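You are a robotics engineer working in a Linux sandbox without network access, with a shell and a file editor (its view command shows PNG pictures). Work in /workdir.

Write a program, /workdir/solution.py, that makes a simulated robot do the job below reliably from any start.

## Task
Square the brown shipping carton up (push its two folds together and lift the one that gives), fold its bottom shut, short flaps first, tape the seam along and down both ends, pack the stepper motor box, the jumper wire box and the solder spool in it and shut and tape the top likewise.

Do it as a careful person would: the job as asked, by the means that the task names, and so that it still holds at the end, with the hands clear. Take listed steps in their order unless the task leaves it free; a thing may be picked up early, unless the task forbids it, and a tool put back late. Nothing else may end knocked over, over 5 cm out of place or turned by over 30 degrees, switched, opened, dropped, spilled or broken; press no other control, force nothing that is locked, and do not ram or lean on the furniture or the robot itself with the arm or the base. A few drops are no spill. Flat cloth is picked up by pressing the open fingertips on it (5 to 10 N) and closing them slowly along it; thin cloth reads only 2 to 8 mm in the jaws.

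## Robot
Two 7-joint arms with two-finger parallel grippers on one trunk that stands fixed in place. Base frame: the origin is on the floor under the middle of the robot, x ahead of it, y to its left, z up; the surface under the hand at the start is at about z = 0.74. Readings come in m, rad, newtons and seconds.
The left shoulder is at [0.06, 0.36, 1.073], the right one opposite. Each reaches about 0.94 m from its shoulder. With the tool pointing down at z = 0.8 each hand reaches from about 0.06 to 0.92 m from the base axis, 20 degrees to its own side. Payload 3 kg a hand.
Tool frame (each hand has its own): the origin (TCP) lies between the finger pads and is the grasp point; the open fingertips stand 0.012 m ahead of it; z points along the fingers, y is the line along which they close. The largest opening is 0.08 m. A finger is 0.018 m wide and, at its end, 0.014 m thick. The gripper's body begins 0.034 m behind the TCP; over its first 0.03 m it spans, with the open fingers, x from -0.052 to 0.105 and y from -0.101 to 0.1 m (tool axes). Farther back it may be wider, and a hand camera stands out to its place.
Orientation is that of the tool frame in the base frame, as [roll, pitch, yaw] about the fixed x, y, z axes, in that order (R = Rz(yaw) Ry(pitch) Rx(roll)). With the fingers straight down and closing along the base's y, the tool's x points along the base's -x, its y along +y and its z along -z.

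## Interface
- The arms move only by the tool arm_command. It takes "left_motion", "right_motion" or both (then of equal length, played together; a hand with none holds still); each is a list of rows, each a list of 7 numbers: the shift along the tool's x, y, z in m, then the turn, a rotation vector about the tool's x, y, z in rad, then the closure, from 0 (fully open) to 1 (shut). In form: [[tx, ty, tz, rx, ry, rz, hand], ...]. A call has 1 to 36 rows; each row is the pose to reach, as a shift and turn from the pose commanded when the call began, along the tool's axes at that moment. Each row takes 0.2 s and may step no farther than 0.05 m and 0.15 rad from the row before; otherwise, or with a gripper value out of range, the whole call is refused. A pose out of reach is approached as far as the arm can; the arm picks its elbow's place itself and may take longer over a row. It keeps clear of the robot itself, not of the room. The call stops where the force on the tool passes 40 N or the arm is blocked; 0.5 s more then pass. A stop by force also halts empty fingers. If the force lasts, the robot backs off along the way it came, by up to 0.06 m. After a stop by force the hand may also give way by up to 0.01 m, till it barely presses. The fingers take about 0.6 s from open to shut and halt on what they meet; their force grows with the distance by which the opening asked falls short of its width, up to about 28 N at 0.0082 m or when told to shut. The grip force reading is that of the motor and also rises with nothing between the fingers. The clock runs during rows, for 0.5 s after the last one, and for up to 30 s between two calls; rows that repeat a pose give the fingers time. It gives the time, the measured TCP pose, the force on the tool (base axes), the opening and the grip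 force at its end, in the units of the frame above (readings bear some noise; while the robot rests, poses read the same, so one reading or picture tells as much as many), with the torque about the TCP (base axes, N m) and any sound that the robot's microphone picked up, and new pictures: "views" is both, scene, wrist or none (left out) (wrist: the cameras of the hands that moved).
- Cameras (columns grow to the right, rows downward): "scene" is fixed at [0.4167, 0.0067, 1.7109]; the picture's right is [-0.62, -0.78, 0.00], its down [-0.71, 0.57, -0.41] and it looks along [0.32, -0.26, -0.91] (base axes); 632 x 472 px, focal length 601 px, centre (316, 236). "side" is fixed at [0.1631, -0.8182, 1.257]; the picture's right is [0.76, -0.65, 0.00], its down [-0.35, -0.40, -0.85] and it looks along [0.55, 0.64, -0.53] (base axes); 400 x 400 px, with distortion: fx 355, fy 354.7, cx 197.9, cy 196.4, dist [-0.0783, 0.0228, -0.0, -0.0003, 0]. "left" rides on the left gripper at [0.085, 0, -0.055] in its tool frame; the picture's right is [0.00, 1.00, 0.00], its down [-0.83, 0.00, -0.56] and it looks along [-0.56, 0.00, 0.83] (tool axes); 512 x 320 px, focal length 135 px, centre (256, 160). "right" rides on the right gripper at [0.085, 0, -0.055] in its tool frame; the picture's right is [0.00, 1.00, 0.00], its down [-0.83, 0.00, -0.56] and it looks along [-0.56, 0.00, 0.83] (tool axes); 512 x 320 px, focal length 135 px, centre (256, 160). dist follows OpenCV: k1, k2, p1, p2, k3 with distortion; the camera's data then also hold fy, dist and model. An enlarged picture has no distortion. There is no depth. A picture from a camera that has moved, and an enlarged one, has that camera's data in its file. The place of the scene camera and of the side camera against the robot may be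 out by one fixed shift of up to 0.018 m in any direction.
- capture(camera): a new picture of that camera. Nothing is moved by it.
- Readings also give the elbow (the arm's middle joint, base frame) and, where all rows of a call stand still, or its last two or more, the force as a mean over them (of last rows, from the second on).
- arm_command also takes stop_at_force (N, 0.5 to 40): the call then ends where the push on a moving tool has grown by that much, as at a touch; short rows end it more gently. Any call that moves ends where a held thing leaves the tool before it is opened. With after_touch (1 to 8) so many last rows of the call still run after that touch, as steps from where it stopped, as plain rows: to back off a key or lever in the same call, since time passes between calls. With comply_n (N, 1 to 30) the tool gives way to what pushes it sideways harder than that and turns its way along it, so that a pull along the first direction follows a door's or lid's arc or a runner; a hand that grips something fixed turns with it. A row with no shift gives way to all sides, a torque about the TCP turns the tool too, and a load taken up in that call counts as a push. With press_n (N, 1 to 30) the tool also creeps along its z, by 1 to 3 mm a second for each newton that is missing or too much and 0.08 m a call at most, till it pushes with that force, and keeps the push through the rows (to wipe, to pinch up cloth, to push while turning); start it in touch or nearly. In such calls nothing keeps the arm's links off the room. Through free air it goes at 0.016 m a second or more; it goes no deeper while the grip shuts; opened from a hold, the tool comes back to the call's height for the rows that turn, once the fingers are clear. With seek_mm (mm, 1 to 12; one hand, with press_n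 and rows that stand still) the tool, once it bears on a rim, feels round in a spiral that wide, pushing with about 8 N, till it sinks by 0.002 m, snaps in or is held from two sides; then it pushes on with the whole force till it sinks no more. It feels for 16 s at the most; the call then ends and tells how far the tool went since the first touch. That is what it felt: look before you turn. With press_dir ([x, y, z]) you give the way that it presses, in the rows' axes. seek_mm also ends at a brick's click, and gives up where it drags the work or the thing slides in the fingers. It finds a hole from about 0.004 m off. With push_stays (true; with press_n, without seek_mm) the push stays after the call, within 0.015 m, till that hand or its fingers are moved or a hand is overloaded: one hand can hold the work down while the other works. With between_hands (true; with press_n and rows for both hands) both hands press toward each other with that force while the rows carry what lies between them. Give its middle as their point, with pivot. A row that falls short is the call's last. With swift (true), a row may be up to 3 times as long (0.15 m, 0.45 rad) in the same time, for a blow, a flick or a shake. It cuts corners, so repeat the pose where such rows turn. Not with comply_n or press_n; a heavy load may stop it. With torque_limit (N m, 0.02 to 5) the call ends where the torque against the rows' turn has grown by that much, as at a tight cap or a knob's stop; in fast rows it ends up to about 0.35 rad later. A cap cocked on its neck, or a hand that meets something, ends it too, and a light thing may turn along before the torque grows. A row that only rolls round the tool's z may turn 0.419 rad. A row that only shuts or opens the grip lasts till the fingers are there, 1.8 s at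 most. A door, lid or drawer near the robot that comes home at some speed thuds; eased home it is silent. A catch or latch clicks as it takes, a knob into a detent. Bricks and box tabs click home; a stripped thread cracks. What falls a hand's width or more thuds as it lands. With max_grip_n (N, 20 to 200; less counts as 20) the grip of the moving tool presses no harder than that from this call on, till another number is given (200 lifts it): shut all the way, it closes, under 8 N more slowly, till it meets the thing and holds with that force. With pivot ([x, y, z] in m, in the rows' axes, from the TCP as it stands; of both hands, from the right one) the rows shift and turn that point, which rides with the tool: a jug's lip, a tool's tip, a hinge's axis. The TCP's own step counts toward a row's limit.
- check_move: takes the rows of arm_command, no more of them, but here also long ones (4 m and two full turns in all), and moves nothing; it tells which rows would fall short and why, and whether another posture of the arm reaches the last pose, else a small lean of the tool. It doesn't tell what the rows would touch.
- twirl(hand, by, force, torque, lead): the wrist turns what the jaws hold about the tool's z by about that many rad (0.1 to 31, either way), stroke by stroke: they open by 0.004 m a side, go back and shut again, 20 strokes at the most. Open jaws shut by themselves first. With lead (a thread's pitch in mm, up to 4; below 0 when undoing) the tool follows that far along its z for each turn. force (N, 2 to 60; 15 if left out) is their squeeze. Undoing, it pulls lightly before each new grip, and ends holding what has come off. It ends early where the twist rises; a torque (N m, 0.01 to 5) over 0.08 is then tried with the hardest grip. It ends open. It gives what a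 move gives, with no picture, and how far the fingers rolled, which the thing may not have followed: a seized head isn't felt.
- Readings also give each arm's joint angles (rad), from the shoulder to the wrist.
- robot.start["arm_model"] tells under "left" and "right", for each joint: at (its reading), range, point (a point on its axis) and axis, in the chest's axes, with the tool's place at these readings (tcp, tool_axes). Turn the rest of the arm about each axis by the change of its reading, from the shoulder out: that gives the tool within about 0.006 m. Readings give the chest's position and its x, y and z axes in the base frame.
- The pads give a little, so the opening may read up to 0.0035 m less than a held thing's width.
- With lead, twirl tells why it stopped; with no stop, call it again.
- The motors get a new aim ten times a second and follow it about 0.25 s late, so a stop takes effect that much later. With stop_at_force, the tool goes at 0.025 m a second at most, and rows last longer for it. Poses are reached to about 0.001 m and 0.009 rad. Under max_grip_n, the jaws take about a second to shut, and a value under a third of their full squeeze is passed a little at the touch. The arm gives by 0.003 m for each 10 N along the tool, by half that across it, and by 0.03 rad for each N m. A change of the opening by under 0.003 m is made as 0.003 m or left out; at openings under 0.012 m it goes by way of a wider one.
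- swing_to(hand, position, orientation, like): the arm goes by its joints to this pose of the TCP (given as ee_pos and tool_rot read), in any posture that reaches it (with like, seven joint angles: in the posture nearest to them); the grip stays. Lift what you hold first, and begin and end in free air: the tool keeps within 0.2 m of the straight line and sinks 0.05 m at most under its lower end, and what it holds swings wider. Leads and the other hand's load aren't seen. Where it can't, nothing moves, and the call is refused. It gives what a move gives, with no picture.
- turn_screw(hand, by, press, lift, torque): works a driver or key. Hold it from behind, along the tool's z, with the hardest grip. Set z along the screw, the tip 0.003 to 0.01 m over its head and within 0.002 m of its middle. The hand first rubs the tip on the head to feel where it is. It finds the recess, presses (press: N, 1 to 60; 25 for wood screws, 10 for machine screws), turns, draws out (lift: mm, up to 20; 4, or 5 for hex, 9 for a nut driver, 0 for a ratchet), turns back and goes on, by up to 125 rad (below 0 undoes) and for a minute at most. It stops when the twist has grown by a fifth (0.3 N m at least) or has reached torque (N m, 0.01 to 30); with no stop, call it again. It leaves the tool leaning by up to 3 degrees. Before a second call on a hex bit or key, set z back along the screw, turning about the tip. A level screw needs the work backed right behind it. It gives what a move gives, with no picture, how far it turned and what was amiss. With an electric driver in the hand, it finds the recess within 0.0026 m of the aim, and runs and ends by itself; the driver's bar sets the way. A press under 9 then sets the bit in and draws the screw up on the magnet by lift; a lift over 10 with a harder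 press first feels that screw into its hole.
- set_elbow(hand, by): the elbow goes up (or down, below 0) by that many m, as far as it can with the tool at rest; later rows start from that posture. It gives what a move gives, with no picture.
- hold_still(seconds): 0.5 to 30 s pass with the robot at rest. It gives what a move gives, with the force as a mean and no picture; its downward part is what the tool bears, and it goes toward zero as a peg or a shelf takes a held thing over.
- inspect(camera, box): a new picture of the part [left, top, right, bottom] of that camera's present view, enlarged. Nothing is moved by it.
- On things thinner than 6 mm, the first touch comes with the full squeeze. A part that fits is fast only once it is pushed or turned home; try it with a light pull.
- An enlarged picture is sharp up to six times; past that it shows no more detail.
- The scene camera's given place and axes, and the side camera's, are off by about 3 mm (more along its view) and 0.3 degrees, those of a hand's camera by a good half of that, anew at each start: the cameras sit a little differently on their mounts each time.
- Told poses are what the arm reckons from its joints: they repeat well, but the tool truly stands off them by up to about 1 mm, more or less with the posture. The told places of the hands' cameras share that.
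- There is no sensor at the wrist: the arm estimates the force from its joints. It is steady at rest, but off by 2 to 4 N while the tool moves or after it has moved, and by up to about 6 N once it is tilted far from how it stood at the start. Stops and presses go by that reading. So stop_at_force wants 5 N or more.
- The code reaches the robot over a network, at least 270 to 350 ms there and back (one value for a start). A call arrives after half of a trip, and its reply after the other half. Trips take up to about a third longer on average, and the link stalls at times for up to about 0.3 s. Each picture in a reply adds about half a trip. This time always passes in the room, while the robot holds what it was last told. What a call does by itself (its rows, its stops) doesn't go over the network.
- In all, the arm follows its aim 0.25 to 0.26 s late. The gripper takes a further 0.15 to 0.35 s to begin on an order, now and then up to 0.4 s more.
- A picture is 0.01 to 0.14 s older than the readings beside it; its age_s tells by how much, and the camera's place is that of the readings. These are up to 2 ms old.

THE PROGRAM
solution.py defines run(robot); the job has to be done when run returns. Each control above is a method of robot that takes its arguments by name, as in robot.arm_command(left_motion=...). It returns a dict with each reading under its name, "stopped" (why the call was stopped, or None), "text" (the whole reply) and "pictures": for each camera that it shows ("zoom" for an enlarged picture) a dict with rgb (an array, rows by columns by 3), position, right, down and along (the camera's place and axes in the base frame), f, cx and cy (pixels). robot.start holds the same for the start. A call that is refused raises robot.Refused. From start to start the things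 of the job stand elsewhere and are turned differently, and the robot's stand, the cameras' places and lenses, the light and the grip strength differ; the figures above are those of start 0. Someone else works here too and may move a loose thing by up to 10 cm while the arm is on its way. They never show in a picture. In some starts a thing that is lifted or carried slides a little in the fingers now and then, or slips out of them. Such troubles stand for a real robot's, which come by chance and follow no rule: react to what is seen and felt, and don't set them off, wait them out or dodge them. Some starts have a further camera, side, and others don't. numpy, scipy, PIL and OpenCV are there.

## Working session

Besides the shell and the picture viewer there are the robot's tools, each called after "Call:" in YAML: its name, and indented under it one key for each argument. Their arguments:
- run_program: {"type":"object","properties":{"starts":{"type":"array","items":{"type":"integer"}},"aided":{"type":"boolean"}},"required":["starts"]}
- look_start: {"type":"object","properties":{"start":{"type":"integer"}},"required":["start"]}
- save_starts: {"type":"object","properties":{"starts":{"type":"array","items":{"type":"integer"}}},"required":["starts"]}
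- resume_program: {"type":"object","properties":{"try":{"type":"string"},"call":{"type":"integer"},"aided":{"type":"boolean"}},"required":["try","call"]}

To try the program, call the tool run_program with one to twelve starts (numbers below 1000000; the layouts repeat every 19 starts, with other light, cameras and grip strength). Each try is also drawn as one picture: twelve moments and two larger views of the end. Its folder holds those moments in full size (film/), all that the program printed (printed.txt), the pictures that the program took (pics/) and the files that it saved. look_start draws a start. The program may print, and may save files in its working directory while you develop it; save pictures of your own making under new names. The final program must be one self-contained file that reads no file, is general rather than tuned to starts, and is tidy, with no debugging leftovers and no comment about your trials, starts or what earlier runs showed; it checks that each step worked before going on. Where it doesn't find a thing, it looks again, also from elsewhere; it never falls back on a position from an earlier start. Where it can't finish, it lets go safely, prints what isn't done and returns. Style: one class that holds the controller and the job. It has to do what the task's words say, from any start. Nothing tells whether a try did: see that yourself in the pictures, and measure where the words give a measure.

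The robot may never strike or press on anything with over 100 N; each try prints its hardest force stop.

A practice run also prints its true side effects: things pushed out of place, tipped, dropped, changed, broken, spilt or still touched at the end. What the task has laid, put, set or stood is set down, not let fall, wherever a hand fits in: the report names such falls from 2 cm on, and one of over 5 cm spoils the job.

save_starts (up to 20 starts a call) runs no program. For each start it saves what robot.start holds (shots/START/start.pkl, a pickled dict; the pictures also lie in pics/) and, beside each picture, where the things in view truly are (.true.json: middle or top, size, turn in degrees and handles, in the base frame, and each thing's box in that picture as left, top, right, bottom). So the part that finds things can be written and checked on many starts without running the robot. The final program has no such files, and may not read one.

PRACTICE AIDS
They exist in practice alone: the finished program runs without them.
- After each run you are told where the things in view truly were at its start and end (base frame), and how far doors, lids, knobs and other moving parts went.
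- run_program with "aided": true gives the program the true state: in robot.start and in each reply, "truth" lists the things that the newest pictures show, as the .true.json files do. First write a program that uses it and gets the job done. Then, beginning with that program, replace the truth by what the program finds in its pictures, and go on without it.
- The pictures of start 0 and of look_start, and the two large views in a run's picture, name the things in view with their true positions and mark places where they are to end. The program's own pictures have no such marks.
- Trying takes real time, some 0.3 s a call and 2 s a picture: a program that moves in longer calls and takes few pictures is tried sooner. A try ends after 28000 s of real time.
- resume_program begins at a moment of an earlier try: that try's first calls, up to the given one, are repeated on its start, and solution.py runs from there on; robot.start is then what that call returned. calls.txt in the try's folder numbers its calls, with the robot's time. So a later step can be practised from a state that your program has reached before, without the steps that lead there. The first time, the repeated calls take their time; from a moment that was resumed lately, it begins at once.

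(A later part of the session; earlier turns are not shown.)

```bash
cd /workdir; ls; wc -l src/*; cat dev/final.sh; cat dev/build.sh
```

```text
__pycache__
dev
log.txt
pics
runs
shots
solution.py
src
start0
tmp
  219 src/0_head.py
  155 src/1_sight.py
  148 src/2_control.py
  181 src/3_vision.py
  358 src/4_steps.py
  193 src/5_items.py
  205 src/6_job.py
    4 src/7_run.txt
 1463 total
#!/bin/bash
cd /workdir; cat src/[0-9]_*.py src/7_run.txt > solution.py; python3 -m py_compile solution.py; wc solution.py
#!/bin/bash
# build.sh exp.py [try call] : dev build of solution.py
cd /workdir
python3 - "$@" <<'P'
import sys,glob,pickle
s=''.join(open(f).read() for f in sorted(glob.glob('src/[0-9]_*.py')))
R={}
if len(sys.argv)>2:
    st=pickle.load(open(sorted(glob.glob(f'runs/{sys.argv[2]}*/states.pkl'),key=len)[0],'rb')); n=int(sys.argv[3]); R={'n':n,'state':st[n]}
s+=f'\n\nRESUME={R!r}\n'+open('dev/tail.py').read()+open(sys.argv[1]).read()
open('solution.py','w').write(s); compile(s,'s','exec')
P
```

```bash
cd /workdir; grep -n "def " src/4_steps.py src/6_job.py; cat dev/gd2.py; cat dev/gs.sh
```

```text
src/4_steps.py:4:    def drag_flat(self, centre, goal):
src/4_steps.py:12:    def turn_flat(self, centre, angle):
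src/4_steps.py:17:        def hands(place, turn, height):
src/4_steps.py:27:    def square_up(self, centre, angle, risen=0):
src/4_steps.py:38:        def beside(clear, height):
src/4_steps.py:42:        def hands(wall, push=0.0):
src/4_steps.py:71:    def roll_over(self, centre, yaw, half, hold, goal, last_yaw, swing, lean, by=90):
src/4_steps.py:77:        def hands(middle, part, clear):
src/4_steps.py:100:    def shift_carton(self, rim, goal):
src/4_steps.py:106:    def swivel(self, centre, yaw, rim, goal):
src/4_steps.py:108:        def hands(part, height, closure):
src/4_steps.py:124:    def fold_short_flaps(self, centre, yaw, rim):
src/4_steps.py:129:        def hands(inward, height, lean=5):
src/4_steps.py:146:    def on_long_flaps(self, centre, yaw, rim, angle, reach, tool, face, push=0.0, closure=0.0):
src/4_steps.py:157:    def spread_long_flaps(self, centre, yaw, rim):
src/4_steps.py:159:        def hands(angle, reach=0.06, push=0.0):
src/4_steps.py:168:    def fold_long_flaps(self, centre, yaw, rim, first):
src/4_steps.py:170:        def hands(angle, push=0.0):
src/4_steps.py:182:    def hold_flaps_shut(self, centre, yaw, rim):
src/4_steps.py:194:    def slide_gun(self, place, goal, hand, yaw, lean):
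src/4_steps.py:203:    def steer_gun(self, place, yaw):
src/4_steps.py:216:    def topple_gun(self, place, yaw, turn, pitch):
src/4_steps.py:221:        def hand(angle, height=0.108):
src/4_steps.py:241:    def flip_gun(self, place, yaw):
src/4_steps.py:252:    def lay_hanging_gun(self, way):
src/4_steps.py:254:        def hand(along, height, lean=0.0):
src/4_steps.py:265:    def take_gun(self):
src/4_steps.py:279:    def carry_gun(self, path):
src/4_steps.py:289:    def gun_off_carton(self, room=0.04):
src/4_steps.py:298:    def put_gun_back(self):
src/4_steps.py:306:    def steady_carton(self, top, yaw):
src/4_steps.py:315:    def run_tape(self, centre, yaw, rim):
src/4_steps.py:324:        def roll(*poses, speed=0.03):
src/4_steps.py:329:        def sag():
src/6_job.py:5:    def lay_ready(self):
src/6_job.py:25:    def square_carton(self):
src/6_job.py:38:    def turn_bottom_up(self):
src/6_job.py:48:    def line_up(self, goal, rim, *flaps):
src/6_job.py:55:    def open_wide(self):
src/6_job.py:59:    def shut_short_flaps(self, rim, long):
src/6_job.py:65:    def shut_long_flaps(self, rim, long):
src/6_job.py:71:    def find_folded(self, rim):
src/6_job.py:74:    def lay_gun_ready(self, rim):
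src/6_job.py:95:    def tape_seam(self, rim):
src/6_job.py:115:    def turn_upright(self):
src/6_job.py:124:    def pack(self, name):
src/6_job.py:151:    def stages(self):
src/6_job.py:165:    def back_off(self):
src/6_job.py:178:    def see_through(self, stage):
src/6_job.py:193:    def do_job(self):
CAP = 2000
def main(b):
    rng = np.random.default_rng(int(abs(b.reading['left_ee_pos'][0]) * 1e4 + abs(b.reading['right_ee_pos'][1]) * 1e7) + SEED + b.n)
    b.arm = None; real = Dev.call
    def call(s, control, **k):
        if control == 'arm_command' and 'right_motion' in k and 'right' in s.loaded and s.arm:
            if s.arm[0] in [f.name for f in traceback.extract_stack()]:
                (phase, part), s.arm, rows = s.arm, None, k['right_motion']
                n = max(1, min(33, int(len(rows) * part))); rows = rows[:n] + [rows[n - 1][:6] + [0.55]] * 3
                o = real(s, control, **dict(k, right_motion=rows)); s.closure['right'] = 0.55
                o = dict(o, stopped=f'INJECTED {phase[:3]} {n}: the held thing left the tool')
                real(s, 'hold_still', seconds=2.5); s.peek('scene', tag='G'); return o
        return real(s, control, **k)
    Dev.call = call
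    def drop(rim, kind):
        def stage():
            if not b.lay_gun_ready(rim): return False
            if b.dropped: return True
            b.go_home(); centre, yaw, *_ = b.find_standing(rim, (88, 40), (88, 88))
            if not ready_for_tape(centre, yaw, rim): return b.shift_carton(rim, TAPING_PLACE)
            gun = partial(gun_pose, centre + Z * (rim - TABLE), yaw)
            b.hold_flaps_shut(centre, yaw, rim)
            if kind == 'put': b.steady_carton(centre + Z * (rim - TABLE + CARD / 2), yaw)
            b.take_gun()
            if kind == 'carry': b.arm = 'carry_gun', rng.uniform(.3, 1.05); b.dropped = True
            b.carry_gun([(GUN_WAY,), (GUN_WAY, gun(0, 0, 0)[1]), gun(0.05, 0.03, 0, aside=-0.2)])
            b.carry('right', [gun(-0.05, 0.04, 22, aside=-0.2), gun(-0.14, 0.04, 22, aside=-0.05), gun(-0.14, 0.03, 22), gun(-0.135, -0.038, 22) + (None, .06), gun(-0.122, -0.038, 22) + (None, .03)])
            b.arm = 'put_gun_back', rng.uniform(.03, .65); b.dropped = True; b.put_gun_back()
        b.dropped = False; log('== 5 drop', b.n); b.see_through(stage)
    if not RESUME: b.job(5)
    elif b.stage_no in (5, 13) and RESUME['n']:
        b.back_off(); b.see_through(partial(b.lay_gun_ready, RIM_BOTTOM_UP if b.stage_no == 5 else RIM_UPRIGHT)); log('== RECOVERED')
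        if ONLY: return
    for st, rim in ((5, RIM_BOTTOM_UP), (13, RIM_UPRIGHT)):
        if b.stage_no > st: continue
        if b.stage_no < st: b.job(st)
        for _ in range(N): drop(rim, 'carry')
        b.job(st + 1); b.stage_no = st
        for _ in range(N): drop(rim, 'put')
        b.stage_no = st + 1
SEED = 2; N = 3; ONLY = True
#!/bin/bash
cd /workdir; python3 - $1 <<'P'
import glob,re,sys
for d in sorted(glob.glob(f'runs/{sys.argv[1]}_start*/log.txt')):
    L=open(d,errors='ignore').read().split('\n'); out=[]; n=0
    for l in L:
        if m:=re.match(r'#(\d+) t\d+ (\w+)',l):
            k={'topple_gun':'T','slide_gun':'S','steer_gun':'R','flip_gun':'F','roll_over':'C'}.get(m[2]); last=m[1]
            if k and n and (not out or out[-1]!=k): out.append(k)
        elif 'INJECTED' in l: n+=1; out.append('|'+re.search(r'INJECTED (\w+ \d+)',l)[1].replace(' ','')+'@'+last)
        elif l.startswith('!!'):
            t=re.sub(r'Starting over, since |a move was cut short \((stopped in )?|the force on the tool passed its limit at |\(the readings.*|; the commanded.*|the held thing ','',l[3:])[:60]; out.append(f'[{t}@{last}]') if not(out and out[-1].startswith('['+t)) else out.append('[' + t + ']') if 0 else out.__setitem__(-1,out[-1]+'+')
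        elif 'Error' in l: out.append('FAIL:'+l[:60])
        elif l.startswith('== 13'): out.append('==top')
    print(d[5:-8],n,' '.join(out))
P
```

```bash
cd /workdir; cat src/0_head.py
```

```text
"""Square up a flat shipping carton, tape its bottom, pack three things in it and tape its top."""
from contextlib import suppress
from functools import cache, partial
from itertools import permutations, product

import cv2
import numpy as np
from scipy.optimize import minimize
from scipy.spatial.transform import Rotation

X, Y, Z = np.eye(3)
TABLE = 0.74
SIDES = {'left': 1, 'right': -1}
CAMERAS = ('scene', *SIDES)

# The carton, measured between the middles of its walls (m).
LENGTH, WIDTH, HEIGHT, FLAP, CARD = 0.223, 0.153, 0.101, 0.075, 0.003
FLAT_LENGTH, FLAT_WIDTH = 0.37, 0.25
RIM_BOTTOM_UP, RIM_UPRIGHT = TABLE + 0.177, TABLE + 0.103      # height of the long flaps' creases
SPREAD = -55.0                                                  # their angle when they have been bent outwards

# The tape gun lying on its plate: origin in the middle of its roll, x towards the roller.
GUN_GRIP, GUN_ROLLER, ROLLER_RADIUS = np.array([-0.075, -0.029, 0.0]), np.array([0.111, -0.0595, 0.0]), 0.012
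GUN_LEAN = -17.0                                                # of the hand, so that the handle's tail bears against it
GUN_RESTS = [(0, 0, 0.029), (90, 6, 0.06), (180, 0, 0.029),     # turn about the handle, pitch, height
             (270, -47, 0.055), (270, -25, 0.054), (270, 0, 0.054), (270, 23, 0.054)]
CLEARING, GUN_YAW = np.array([0.6, -0.47, TABLE]), 5.0          # where there is room to turn the gun
GUN_WAY = np.array([0.55, -0.41, 0.97])                         # where it is hung upright, the wrist clear of the room's wall
TAIL = 0.045                                                    # the roller's way on an end wall, which stops short of its middle

# The things to pack: size along the jaws, between them and upwards; the turn that leaves them alike.
JUMPER, SPOOL, STEPPER = 'jumper wire box', 'solder spool', 'stepper motor box'
GUN, FLAT, ON_END = 'tape gun', 'flat carton', 'carton on its end'
SIZES = {JUMPER: (0.105, 0.048, 0.030), SPOOL: (0.054, 0.054, 0.030), STEPPER: (0.050, 0.056, 0.048)}
SYMMETRY = {JUMPER: 180, SPOOL: 15, STEPPER: 90}
SURE = {JUMPER: 0.7, SPOOL: 0.45, STEPPER: 0.68, GUN: 0.6}      # the likeness from which a thing counts as seen
# They are stacked in the carton's middle, the only part that a hand can reach down into:
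# place across the carton, height of what they stand on, lean of the hand.
STACK = {JUMPER: (0.008, 0.0035, 25), SPOOL: (0.034, 0.0335, 27), STEPPER: (-0.027, 0.0335, 4)}
GRIP_DEPTH, CARRY_HEIGHT, LEANS = 0.006, TABLE + 0.245, (25, 15, 0, 35)
PARKING = {JUMPER: (0.78, 0.2), SPOOL: (0.68, 0.205), STEPPER: (0.74, 0.06)}

# The hand, and where both arms work well together.
TIP, FINGER_WIDTH, FINGER_THICKNESS, OPENING = 0.012, 0.018, 0.014, 0.08
HAND = np.array([(0, side * y, z, radius) for side in (1, -1) for y, z, radius in (     # as balls, in its own axes
    (0.047, 0.004, 0.01), (0.053, -0.016, 0.013), (0.088, -0.048, 0.015),
    (0.075, -0.062, 0.029), (0.045, -0.062, 0.029), (0.015, -0.062, 0.029))]
    + [(-0.038, 0, -0.06, 0.016), (0.087, 0.02, -0.055, 0.022), (0.087, -0.02, -0.055, 0.022)]
    + [(0, 0, z, 0.05) for z in (-0.12, -0.16, -0.2, -0.24)])
SHOULDER, UPPER_ARM, FOREARM, FOREARM_BULGE = np.array([0.06, 0.36, 1.073]), 0.326, 0.393, 0.075
WRIST, WRIST_OFFSET = 0.207, 0.088
STIFFNESS = 2700.0                                              # N per m that the arm gives
TURNING_PLACE, FLAT_PLACE = np.array([0.55, -0.15, TABLE]), np.array([0.555, -0.085, TABLE])
STATION, STATION_YAW = np.array([0.58, -0.04, TABLE]), 22.0
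TAPING_PLACE = STATION + X * 0.015                              # the right elbow bends no further
OPEN_CARTON = [(STATION, STATION_YAW, size) for size in ((0.23, 0.16, 0.177), (0.23, 0.28, 0.15))]      # body, spread flaps
BENCH = np.array([0.68, -0.31, TABLE]), 0, (0.72, 1.28, 0.1)    # where things are sought
BACKDROP_X, BACKDROP_Y = 0.8, 0.15                              # the instruction card leans beyond this corner
HOME = {'left': np.array([0.45, 0.25, 1.08]), 'right': np.array([0.45, -0.33, 1.08])}
LOOKOUTS = {'left': [(0.45, 0.25, 1.08), (0.62, 0.1, 1.1), (0.33, 0.36, 1.12)],
            'right': [(0.45, -0.33, 1.08), (0.5, -0.56, 1.05), (0.33, -0.42, 1.12), (0.7, -0.12, 1.08)]}
POSTURE = {'left': [-0.1, -0.45, -0.1, 2.5, 0.0, 1.1, -0.2], 'right': [0.0, -0.5, 0.05, 2.5, 0.0, 1.1, 0.05]}


def unit(vector):
    return vector / np.linalg.norm(vector, axis=-1, keepdims=True)


def rot(axis, degrees):
    return cv2.Rodrigues(unit(axis) * np.radians(degrees))[0]


def sin(degrees):
    return np.sin(np.radians(degrees))


def cos(degrees):
    return np.cos(np.radians(degrees))


def wrap(degrees, period=360.0):
    """The same angle, within half a period of zero."""
    return (degrees + period / 2) % period - period / 2


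def frame(z, x):
    """The tool's axes with the fingers along z and the camera towards x."""
    z = unit(z)
    x = unit(x - z * np.dot(x, z))
    return np.column_stack([x, np.cross(z, x), z])


def down(yaw, lean=0.0):
    """Fingers down; at yaw 0 the camera is on the robot's side. A lean raises the camera."""
    return rot(Z, yaw) @ frame(-Z, -X) @ rot(Y, lean)


def touching(point, normal, axes, closure):
    """Where the TCP is when the foremost fingertip corner touches a face at this point."""
    half = OPENING * (1 - closure) / 2 + FINGER_THICKNESS
    x, y = -(axes.T @ normal)[:2]
    corner = [FINGER_WIDTH / 2 * np.clip(x / 0.1, -1, 1), half * np.clip(y / 0.1, -1, 1), TIP]
    return point - axes @ corner


def hand_yaw(hand, yaw):
    """The same yaw, counted within the range over which this wrist turns."""
    middle = -70 * SIDES[hand]
    return middle + wrap(yaw - middle)


def distance(points, box):
    """From points to a box that stands on the table: (place, yaw, (length, width, height))."""
    place, yaw, size = box
    outside = abs((points - place) @ rot(Z, yaw)) - np.array(size) * [0.5, 0.5, 1]
    return np.linalg.norm(np.maximum(outside, 0), axis=-1) + np.minimum(outside.max(axis=-1), 0)


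def outline(name, places, yaw):
    """Points on the footprint of a thing at each of these places."""
    points = np.array(list(product((-0.5, 0, 0.5), (-0.5, 0, 0.5), [0]))) * SIZES[name]
    return places[..., None, :] + (points if name == SPOOL else points @ rot(Z, -yaw))


def grip_height(name):
    return Z * (SIZES[name][2] - GRIP_DEPTH)


def hand_clearance(tcp, axes, boxes, shut=False):
    hand = HAND[HAND[:, 2] < -0.03] if shut else HAND
    balls = np.asarray(tcp)[..., None, :] + hand[:, :3] @ axes.T
    return np.min([distance(balls, box) - hand[:, 3] for box in boxes], axis=(0, -1))


def arm_in(hand, tcp, axes):
    """How far an arm with its elbow up is from being stretched, and points inside its forearm, which bulges on the inner side."""
    shoulder = elbow = SHOULDER * [1, SIDES[hand], 1]
    flange, raised, spans = tcp - axes[:, 2] * WRIST, Z + Y * SIDES[hand] * 0.3, []
    for _ in range(3):
        inward = unit((elbow - flange) @ axes[:, :2] @ axes[:, :2].T)
        wrist = flange + inward * WRIST_OFFSET
        way, span = unit(wrist - shoulder), np.linalg.norm(wrist - shoulder, axis=-1, keepdims=True)
        along = np.minimum((span ** 2 + UPPER_ARM ** 2 - FOREARM ** 2) / (2 * span), UPPER_ARM)
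        elbow = shoulder + way * along + unit(raised - way * (way @ raised)[..., None]) * np.sqrt(UPPER_ARM ** 2 - along ** 2)
        spans.append(span[..., 0])
    bulge = np.cross(inward, axes[:, 2]) * SIDES[hand] * FOREARM_BULGE
    forearm = [wrist + (elbow - wrist) * part + aside for part in (0, 0.2) for aside in (0, bulge)]
    return UPPER_ARM + FOREARM - spans[0], np.array(forearm)


def ease(hand, tcp, yaw, lean, boxes, caution=1.0, shut=False):
    """How much room and reach an arm has to spare in a pose, up to a comfortable amount; negative if none."""
    axes = down(yaw, lean)
    slack, forearm = arm_in(hand, tcp, axes)
    forearm = np.min([distance(forearm, box) for box in boxes], axis=(0, 1))
    balls = tcp[..., None, :] + HAND[:, :3] @ axes.T
    depth = np.where(balls[..., 1] - HAND[:, 3] < BACKDROP_Y, balls[..., 0] + HAND[:, 3] - (balls[..., 2] - TABLE) / 2, 0)
    free_to = np.maximum(BACKDROP_X, np.where(tcp[..., 1] < BACKDROP_Y + 0.02, tcp[..., 0] + 0.045, 0))
    winding = np.full_like(free_to, min((150 - abs(wrap(yaw + 70 * SIDES[hand]))) / 1000, 0.025))
    return np.minimum.reduce([slack - 0.008, 0.5 - slack, forearm - 0.057, winding,
                              2 * hand_clearance(tcp, axes, boxes, shut) - 0.004, (free_to - depth.max(axis=-1)) * caution])


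def best_press(point, shift, boxes):
    """The (hand, yaw, lean) with which a point is best drawn along, or None. A stretched arm presses unevenly."""
    poses = []
    for (hand, side), yaw, lean in product(SIDES.items(), range(-195, 61, 15), (-30, -15, 0, 20, 35, 45)):
        axes = down(yaw * side, lean)
        tcps = point + Z * TIP + [0 * Z, shift, axes @ Z * -0.09]
        room, slack = ease(hand, tcps, yaw * side, lean, boxes, 0.1, True).min(), arm_in(hand, tcps, axes)[0].min()
        if room > -0.012:
            poses.append((room + min(slack, 0.06) / 3 - abs(lean) / 1e4 + side * 0.003, (hand, yaw * side, lean)))
    return max(poses)[1] if poses else None


@cache
def spots_to_pack_from(name, yaw):
    """The places beside the open carton where the left hand can take a thing up at this yaw."""
    places = block(np.arange(0.55, 0.865, 0.01), np.arange(-0.1, 0.215, 0.01), [TABLE])
    places = places[(places[:, 0] < BACKDROP_X - 0.025) | (places[:, 1] > BACKDROP_Y + 0.03)]
    return places[ease('left', places + grip_height(name), yaw, STACK[name][2], OPEN_CARTON) > 0.004]


def flat_path(centre, angle):
    """The flat carton's poses on its way into place: drawn clear, turned, then pushed in."""
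    turn = wrap(90 - angle)
    if abs(turn) < 8 and np.linalg.norm(centre - FLAT_PLACE) < 0.03:
        return [(centre, angle), (FLAT_PLACE, angle + turn)]
    turned = [(TURNING_PLACE, angle + np.clip(turn, -80, 80) * part) for part in np.linspace(0, 1, 13)]
    return ([(place, angle) for place in np.linspace(centre, TURNING_PLACE, 4)[:-1]] + turned
            + [(FLAT_PLACE, angle + turn)] * int(abs(turn) <= 80))


def gun_grip(place, yaw):
    return place + rot(Z, yaw) @ GUN_GRIP + Z * GUN_RESTS[0][2]


def gun_pose(top, yaw, along, height, tilt, wind=0.0, aside=0.0, shorter=0.0):
    """The hand's pose that brings the hanging gun's roller to a point, given from the middle of the carton's top.

    The hand is wound on about its grip, so that the jaws press the roller on a wall like a spring.
    """
    held = rot(Z, yaw) @ np.column_stack([-Z, X, -Y]) @ rot(Z, tilt)
    roller = top + rot(Z, yaw) @ np.array([along, aside, height])
    return roller + held @ (GUN_GRIP - GUN_ROLLER + X * shorter), held @ rot(Z, wind) @ down(0, GUN_LEAN)


def ready_for_tape(centre, yaw, rim):
    """Whether the carton stands so that the gun reaches both its ends."""
    top = centre + Z * (rim - TABLE)
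    far, near = (arm_in('right', *gun_pose(top, yaw, *pose))[0] for pose in ((0.148, 0.03, 16), (-0.129, 0, 72)))
    return abs(yaw - STATION_YAW) < 6 and np.linalg.norm(centre - TAPING_PLACE) < 0.035 and far > 0.03 and near < 0.538


def paced(speed, *pairs):
    """Waypoints of both hands, to be reached at this speed."""
    return [[(*pose, None, None)[:3] + (speed,) for pose in pair] for pair in pairs]
```

```bash
cd /workdir; cat src/2_control.py; sed -n 180,358p src/4_steps.py
```

```text
class CartonPacker:
    """Controller and job. A waypoint is (position, axes, closure, speed); None or nothing keeps a part."""

    def __init__(self, robot):
        self.robot = robot
        self.reading = robot.start
        self.aim = {hand: self.pose(hand) for hand in SIDES}
        self.closure = {hand: 1 - self.gap(hand) / OPENING for hand in SIDES}
        self.loaded, self.heard = set(), ''                     # the hands that hold a thing; the sounds so far
        self.cameras, self.views = {}, []
        self.sought, self.found, self.screens = None, None, ()  # the model fitted last, its parameters, what hides it
        self.flat = self.lying = self.carton = None             # the carton's last known pose in each of its states
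        self.gun = self.gun_home = self.taped = None            # taped is the rim whose seam was done last
        self.items, self.flat_lane = {}, []                     # the things still to pack; the room that the flat carton needs
        self.taken = self.brought = None                        # the last grasp; the thing carried to the carton last

    # ------------------------------------------------------------------ controller

    def call(self, control, **arguments):
        reply = getattr(self.robot, control)(**arguments)
        if 'left_ee_pos' in reply:
            self.reading = reply
        self.heard += ''.join(line for line in reply['text'].split('\n') if line.startswith('heard'))
        return reply

    def pose(self, hand):
        angles = self.reading[hand + '_tool_rot']
        return np.array(self.reading[hand + '_ee_pos']), Rotation.from_euler('xyz', angles).as_matrix()

    def gap(self, hand):
        return self.reading[hand + '_finger_gap']

    def force(self, hand):
        return np.array(self.reading[hand + '_force'])

    def rows(self, paths, speed, turn):
        """Cuts the hands' paths into rows of equal timing."""
        now = {hand: (*self.aim[hand], self.closure[hand]) for hand in paths}
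        rows = {hand: [] for hand in paths}
        for index in range(max(map(len, paths.values()))):
            steps, goals = 1, {}
            for hand, path in paths.items():
                given = (*path[min(index, len(path) - 1)], None, None, None)
                goal = tuple(old if new is None else new for old, new in zip(now[hand], given))
                twist = Rotation.from_matrix(now[hand][1].T @ goal[1]).as_rotvec()
                length = np.linalg.norm(goal[0] - now[hand][0]) / min(0.2 * (given[3] or speed), 0.049)
                steps = max(steps, int(np.ceil(max(length, np.linalg.norm(twist) / min(0.2 * turn, 0.148)) - 0.001)))
                goals[hand] = goal, twist
            for hand, (goal, twist) in goals.items():
                position, axes, _ = now[hand]
                for part in np.arange(1, steps + 1) / steps:
                    turned = axes @ Rotation.from_rotvec(twist * part).as_matrix()
                    rows[hand].append((position + (goal[0] - position) * part, turned, goal[2]))
                now[hand] = goal
        return rows

    def move(self, left=None, right=None, speed=0.24, turn=0.74, may_stop=False, **options):
        """Moves through waypoints. Tells whether it got there; a stop raises unless may_stop."""
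        paths = {hand: path if isinstance(path, list) else [path]
                 for hand, path in (('left', left), ('right', right)) if path is not None}
        rows = self.rows(paths, speed, turn)
        for first in range(0, max(map(len, rows.values())), 36):
            motions = {}
            for hand in paths:
                origin, base = self.aim[hand]
                motions[hand + '_motion'] = [
                    np.r_[base.T @ (position - origin), Rotation.from_matrix(base.T @ axes).as_rotvec(),
                          np.clip(closure, 0, 1)].tolist() for position, axes, closure in rows[hand][first:first + 36]]
            reply = self.call('arm_command', **motions, **options)
            for hand in paths:
                position, axes, self.closure[hand] = rows[hand][first:first + 36][-1]
                self.aim[hand] = position, axes
            self.loaded -= {hand for hand in paths if 'left the tool' in (reply['stopped'] or '')}
            short = [hand for hand in paths if 'out of reach' in reply['text'] and not self.has_arrived(hand)]
            self.aim.update({hand: self.pose(hand) for hand in (SIDES if reply['stopped'] else short)})
            if (reply['stopped'] or short) and may_stop:
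                return False
            if reply['stopped'] or short:
                raise RuntimeError(f'a move was cut short ({reply["stopped"] or "a pose is out of reach"})')
        return True

    def has_arrived(self, hand):
        position, axes = (np.linalg.norm(told - aimed) for told, aimed in zip(self.pose(hand), self.aim[hand]))
        return position < 0.004 and axes < 0.04

    def move_both(self, pairs, **options):
        return self.move([pair[0] for pair in pairs], [pair[1] for pair in pairs], **options)

    def move_hand(self, hand, path, **options):
        return self.move(**{hand: path}, **options)

    def shifted(self, hand, shift):
        return (self.aim[hand][0] + shift,)

    def seize(self, hand, force):
        self.move_hand(hand, [(None, None, 1)] * 2, max_grip_n=force)
        self.loaded.add(hand)

    def release(self, hand, closure):
        self.loaded.discard(hand)
        self.move_hand(hand, [(None, None, closure)] * 2)

    def holds(self, hand):
        return hand in self.loaded and self.gap(hand) > 0.012

    def carry(self, hand, path):
        """Moves a hand that holds a thing, and makes sure that the thing comes along."""
        if self.holds(hand):
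            self.move_hand(hand, path)
        if not self.holds(hand):
            raise RuntimeError('the thing is no longer in the fingers')

    def swing(self, hand, position, axes, like):
        angles = Rotation.from_matrix(axes).as_euler('xyz')
        reply = self.call('swing_to', hand=hand, position=position.tolist(), orientation=angles.tolist(), like=like)
        self.aim[hand] = position, axes
        if reply['stopped']:
            self.aim = {hand: self.pose(hand) for hand in SIDES}
            raise RuntimeError(f'a swing was cut short ({reply["stopped"]})')

    def go_home(self, *hands):
        """Takes hands that are in free air back beside the work, in the arms' usual posture."""
        hands = [hand for hand in hands or SIDES if np.linalg.norm(self.aim[hand][0] - HOME[hand]) > 0.005]
        if hands:
            self.move(**{hand: ((self.aim[hand][0] + HOME[hand]) / 2 * (X + Y) + max(self.aim[hand][0][2], 1.03) * Z, None, 0)
                         for hand in hands})
        for hand in hands:
            try:
                self.swing(hand, HOME[hand], down(0), POSTURE[hand])
            except self.robot.Refused:
                self.move_hand(hand, self.turning(hand, HOME[hand], 0))

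    def reach_in(self, hand, path):
        """Moves one hand while the other makes room for it."""
        self.move(**{name: path if name == hand else (HOME[name] + Y * side * 0.2,) for name, side in SIDES.items()})

    def yaw(self, hand):
        closing = self.aim[hand][1] @ Y
        return hand_yaw(hand, np.degrees(np.arctan2(-closing[0], closing[1])))

    def turning(self, hand, position, yaw, lean=0.0, first_lean=0.0, start=None):
        """Waypoints to a pose with the fingers down, turning the way that the wrist allows."""
        start, first, last = self.aim[hand][0] if start is None else start, self.yaw(hand), hand_yaw(hand, yaw)
        parts = np.linspace(0, 1, 2 + int(abs(last - first) / 60))[1:]
        return [(start + (position - start) * part, down(first + (last - first) * part, first_lean + (lean - first_lean) * part))
                for part in parts]
        self.move_both([hands(90, -130), [(p + Z * 0.1,) for p, _, _ in hands(10, -130)]], speed=0.15)

    def hold_flaps_shut(self, centre, yaw, rim):
        """The left hand presses both long flaps shut at the carton's near end."""
        axes = down(yaw, -8)
        tcp = touching(centre + rot(Z, yaw) @ X * -0.09 + Z * (rim - TABLE + CARD / 2), Z, axes, 0)
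        self.move(left=(tcp + Z * 0.11, axes, 0))
        self.confirm()
        self.move(left=(tcp + Z * 0.055,))
        self.move(left=[(tcp + Z * height, None, closure) for height, closure in (
            (0.042, 0.15), (0.032, 0.3), (0.02, 0.4), (-0.005, 0.45))], speed=0.035)

    # ------------------------------------------------------------------ tape

    def slide_gun(self, place, goal, hand, yaw, lean):
        """Presses a hand's fingertips on the side of the gun's roll and draws it to the goal."""
        press, back = place + touching(Z * 0.052, Z, down(yaw, lean), 0.55), down(yaw, lean) @ Z * -0.08
        self.reach_in(hand, self.turning(hand, press + back + Z * 0.13, yaw, lean) + [(press + back, None, 0.55)])
        press = press + self.confirm([hand], 0.02)
        self.move_hand(hand, [(press + back / 5, None, None, 0.08), (press, None, None, 0.015),
                              (press + goal - place, None, None, 0.08), (press + goal - place + Z * 0.2,)])
        self.gun = goal, self.gun[1]

    def steer_gun(self, place, yaw):
        """Grips the handle of the gun that lies on its plate, and turns it on the table."""
        backwards = 0 if -80 < yaw < 180 else 180
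        turns = np.linspace(hand_yaw('right', yaw + backwards), GUN_YAW + backwards, 13)
        self.move(right=self.turning('right', gun_grip(place, yaw) + Z * 0.13, turns[0]))
        place = place + self.confirm(['right'], 0.02)
        self.move(right=[(gun_grip(place, yaw) + Z * 0.04, None, 0.2), (gun_grip(place, yaw), None, None, 0.06)])
        self.move(right=[(None, None, 1)] * 2, max_grip_n=20)
        self.move(right=[(gun_grip(place, turn - backwards), down(turn)) for turn in turns], turn=0.5)
        self.release('right', 0.2)
        self.move(right=self.shifted('right', Z * 0.12))
        self.gun = place, GUN_YAW

    def topple_gun(self, place, yaw, turn, pitch):
        """Pinches the gun that stands on edge, draws it into the open and lays it over onto its plate.

        It is taken by the roll, or by the handle where that stands up over the roll.
        """
        def hand(angle, height=0.108):
            tilt = rot(np.cross(Z, plate), angle)
            return CLEARING - plate * 0.051 + tilt @ (Z * height - plate * 0.029), tilt @ down(GUN_YAW)

        first = 30 + wrap(yaw - 30, 180)
        plate = rot(Z, yaw - first + GUN_YAW + turn) @ X
        grip = place + Z * 0.054 + (rot(Z, yaw) @ rot(Y, -pitch) @ [-0.16, 0, 0.029] if pitch < -35 else Z * 0.054)
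        outward = (grip - SHOULDER * [1, -1, 1]) * (X + Y)
        reach_out = rot(np.cross(outward, Z), np.interp(np.linalg.norm(outward), [0.76, 0.87], [0, 30]))
        self.move(right=self.turning('right', grip + Z * 0.152 - unit(outward) * 0.05, first)[:-1]
                  + [(grip + reach_out @ Z * 0.152, reach_out @ down(first))])
        grip = grip + self.confirm(['right'], 0.02)
        self.move(right=[(grip + reach_out @ Z * 0.05,), (grip, None, None, 0.06)])
        self.move(right=[(None, None, 1)] * 2, max_grip_n=20)
        self.move(right=[(grip - Y * 0.12,)] * bool(place[1] > -0.34) + [hand(angle) for angle in range(0, 46, 9)],
                  speed=0.07, turn=0.5)
        self.release('right', 0)
        self.move(right=[hand(45, 0.17) + (None, 0.06), hand(0, 0.23)])
        self.gun = CLEARING, yaw - first + GUN_YAW

    def flip_gun(self, place, yaw):
        """Hangs the gun that lies plate up from its tail, and lays it down the other way."""
        tail = place + rot(Z, yaw) @ np.array([-0.167, 0.029, 0.029])
        first = 30 + wrap(yaw - 30, 180)
        self.move(right=self.turning('right', tail + Z * 0.2, first))
        tail = tail + self.confirm(['right'], 0.02)
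        self.move(right=[(tail + Z * 0.04, None, 0.2), (tail, None, None, 0.06)])
        self.move(right=[(None, None, 1)] * 2, max_grip_n=20)
        self.move(right=[((tail + place) / 2 + Z * 0.2,), (place + Z * 0.32,)], speed=0.1)
        self.lay_hanging_gun(-round(cos(yaw - first)))

    def lay_hanging_gun(self, way):
        """Lays down the gun that hangs by its tail, trailing its nose. That ends away from the robot (way 1) or towards it."""
        def hand(along, height, lean=0.0):
            return CLEARING + rot(Z, GUN_YAW) @ X * way * along + Z * height, down(GUN_YAW, -way * lean)

        self.move(right=hand(0.05, 0.32), speed=0.1, turn=0.5)
        self.move(right=[(None, None, 1)] * 2, max_grip_n=200)
        self.move(right=[hand(0.05, 0.32, 28), hand(0.05, 0.283, 28), hand(-0.05, 0.245, 20), hand(-0.14, 0.15),
                         hand(-0.173, 0.045), hand(-0.175, 0.029) + (None, 0.03)], speed=0.08, turn=0.4)
        self.release('right', 0.2)
        self.move(right=self.shifted('right', Z * 0.15))
        self.gun = CLEARING, GUN_YAW + 90 - 90 * way

    def take_gun(self):
        """Looks at the gun from close by, grips its handle and lifts it."""
        above = gun_grip(*self.gun) + Z * 0.13
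        self.move(right=(above, down(self.gun[1]), 0))
        place, yaw, turn, _ = self.find_gun(['right'])
        grip = gun_grip(place, yaw)
        if turn or np.linalg.norm(grip + Z * 0.13 - self.aim['right'][0]) > 0.02:
            raise RuntimeError('the tape gun has been moved')
        self.gun_home = self.gun_home or self.gun
        self.move(right=[(grip + Z * 0.03, down(yaw, GUN_LEAN), 0.2),
                         (grip + Z * 0.008, None, None, 0.06), (grip, None, None, 0.02)])
        self.seize('right', 200)
        self.carry('right', [(grip + Z * 0.02, None, None, 0.05), (grip + Z * 0.07, None, None, 0.12)])

    def carry_gun(self, path):
        """Carries the gun and makes sure that it has not slid: its handle has to darken the top of the hand's picture."""
        self.carry('right', path)
        green = self.call('capture', camera='right')['pictures']['right']['rgb'][..., 1]
        rows, columns = green.shape
        if np.median(green[:rows // 2, columns * 2 // 5:columns * 3 // 5]) > green.mean() / 3:
            self.carry('right', self.gun_off_carton(0.14) + [(GUN_WAY + Z * 0.12,), (None, down(GUN_YAW))])
            self.lay_hanging_gun(1)
            raise RuntimeError('the tape gun has slid in the fingers')

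    def gun_off_carton(self, room=0.04):
        """Waypoints that take the hanging gun off the carton, wherever its roller is."""
        (centre, yaw), (tcp, axes) = self.carton, self.aim['right']
        roller = tcp + axes @ down(0, GUN_LEAN).T @ (GUN_ROLLER - GUN_GRIP)
        along, aside, height = (roller - centre) @ rot(Z, yaw)
        out, clear = rot(Z, yaw) @ X * np.sign(along) * 0.02, RIM_BOTTOM_UP - TABLE + room
        return [(tcp + out, None, None, 0.06), (tcp + out + Z * max(0, clear - height),),
                gun_pose(centre, yaw, np.clip(along, -0.05, 0.05), clear, 0, aside=-0.23)] * bool(aside > -0.18)

    def put_gun_back(self):
        grip, axes = gun_grip(*self.gun_home), down(self.gun_home[1], GUN_LEAN)
        hanging = self.gun_off_carton() + [(GUN_WAY,), (GUN_WAY, axes)] if self.aim['right'][1][2, 2] > -0.9 else []
        self.carry('right', hanging + [(grip + Z * 0.07, axes), (grip + Z * 0.015, None, None, 0.06), (grip, None, None, 0.025)])
        self.release('right', 0.2)
        self.move(right=self.shifted('right', Z * 0.12))
        self.gun = self.gun_home

    def steady_carton(self, top, yaw):
        """The left hand makes way for the gun and presses on the carton's edge instead."""
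        axes = rot(Z, yaw)
        tool = axes @ down(-90, -35)
        edge = touching(top + axes @ np.array([0.02, WIDTH / 2 - 0.015, 0]), Z, tool, 0)
        self.move(left=[self.shifted('left', Z * 0.04 - axes @ X * 0.02), (top + axes @ np.array([-0.1, 0.14, 0.08]),),
                        (edge + axes @ Y * 0.06 + Z * 0.05, tool, 0), (edge + Z * 0.012,)])
        self.move(left=(edge - Z * 0.006,), speed=0.03)

    def run_tape(self, centre, yaw, rim):
        """Rolls tape up the far wall, along the seam and down the near wall, and cuts it there.

        The seam counts as taped if the tape was heard to run all the way in one piece.
        """
        top = centre + Z * (rim - TABLE + CARD / 2)
        end, radius, gun = (LENGTH + CARD) / 2, ROLLER_RADIUS, partial(gun_pose, top, yaw)
        wall = end + radius

        def roll(*poses, speed=0.03):
            self.heard = ''
            self.move(right=[gun(*pose) for pose in poses], speed=speed, turn=0.25)
            return self.heard

        def sag():
            """How far the roller has sunk, told by how far the gun has twisted the jaws apart."""
            return 5 * max(0, self.gap('right') - gap - 0.0006)

        self.carry_gun([(GUN_WAY,), (GUN_WAY, gun(0, 0, 0)[1]), gun(0.05, 0.03, 0, aside=-0.2)])
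        self.carry_gun([gun(wall + 0.023, 0.03, 16) + (None, 0.12), gun(wall + 0.018, -TAIL, 16)])
        weight, gap = self.force('right')[2], self.gap('right')
        if 'rip' not in roll((wall, -TAIL, 16), (wall, -TAIL, 16, -5), (wall, -0.018, 16, -8)):
            roll((wall + 0.012, -0.018, 16), speed=0.06)
            raise RuntimeError('the tape does not take hold')
        seam = roll((wall, -0.004, 16, -5), (end + 0.002, 0.004, 17), (end, radius, 18), (end - 0.022, radius, 20))
        if self.gap('right') > gap + 0.0017:
            raise RuntimeError("the roller has caught on the carton's edge")
        seam += roll((end - 0.022, radius - 0.002, 20))
        gun = partial(gun, shorter=np.clip((7 + weight - self.force('right')[2]) / STIFFNESS, -0.004, 0.003))
        seam += roll((end - 0.022, radius - 0.002, 20), speed=0.02)
        self.steady_carton(top, yaw)
        seam += roll((0.03, 0.008, 28), (0.04 - end, 0.007, 42), (-end, 0.007, 58), speed=0.07)
        seam += roll((-end - 0.008, 0.006, 60), (-wall - 0.004, 0.001, 66), (-wall - 0.004, -0.004, 72))
        for wind in (3, 6, 9):
            seam += roll((-wall, -0.009, 73, wind), (-wall, -0.017, 73, wind + 1))
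            if 'rip' in roll((-wall, sag() - TAIL, 73, wind + 3)):
                self.taped = rim if seam.count('rip') > 3 and 'snap' not in seam else None
                break
            roll((-wall - 0.006, sag() - TAIL, 73), (-wall - 0.006, -0.009, 73), speed=0.06)
        low = sag() - TAIL
        roll((-wall, low, 60, 2), (-wall, low + 0.002, 48, 2))
        for out, tilt in ((0.006, 38), (0.004, 30), (0.002, 22)):
            if 'snap' in roll((-end - out, low + 0.007, tilt)):
                break
```

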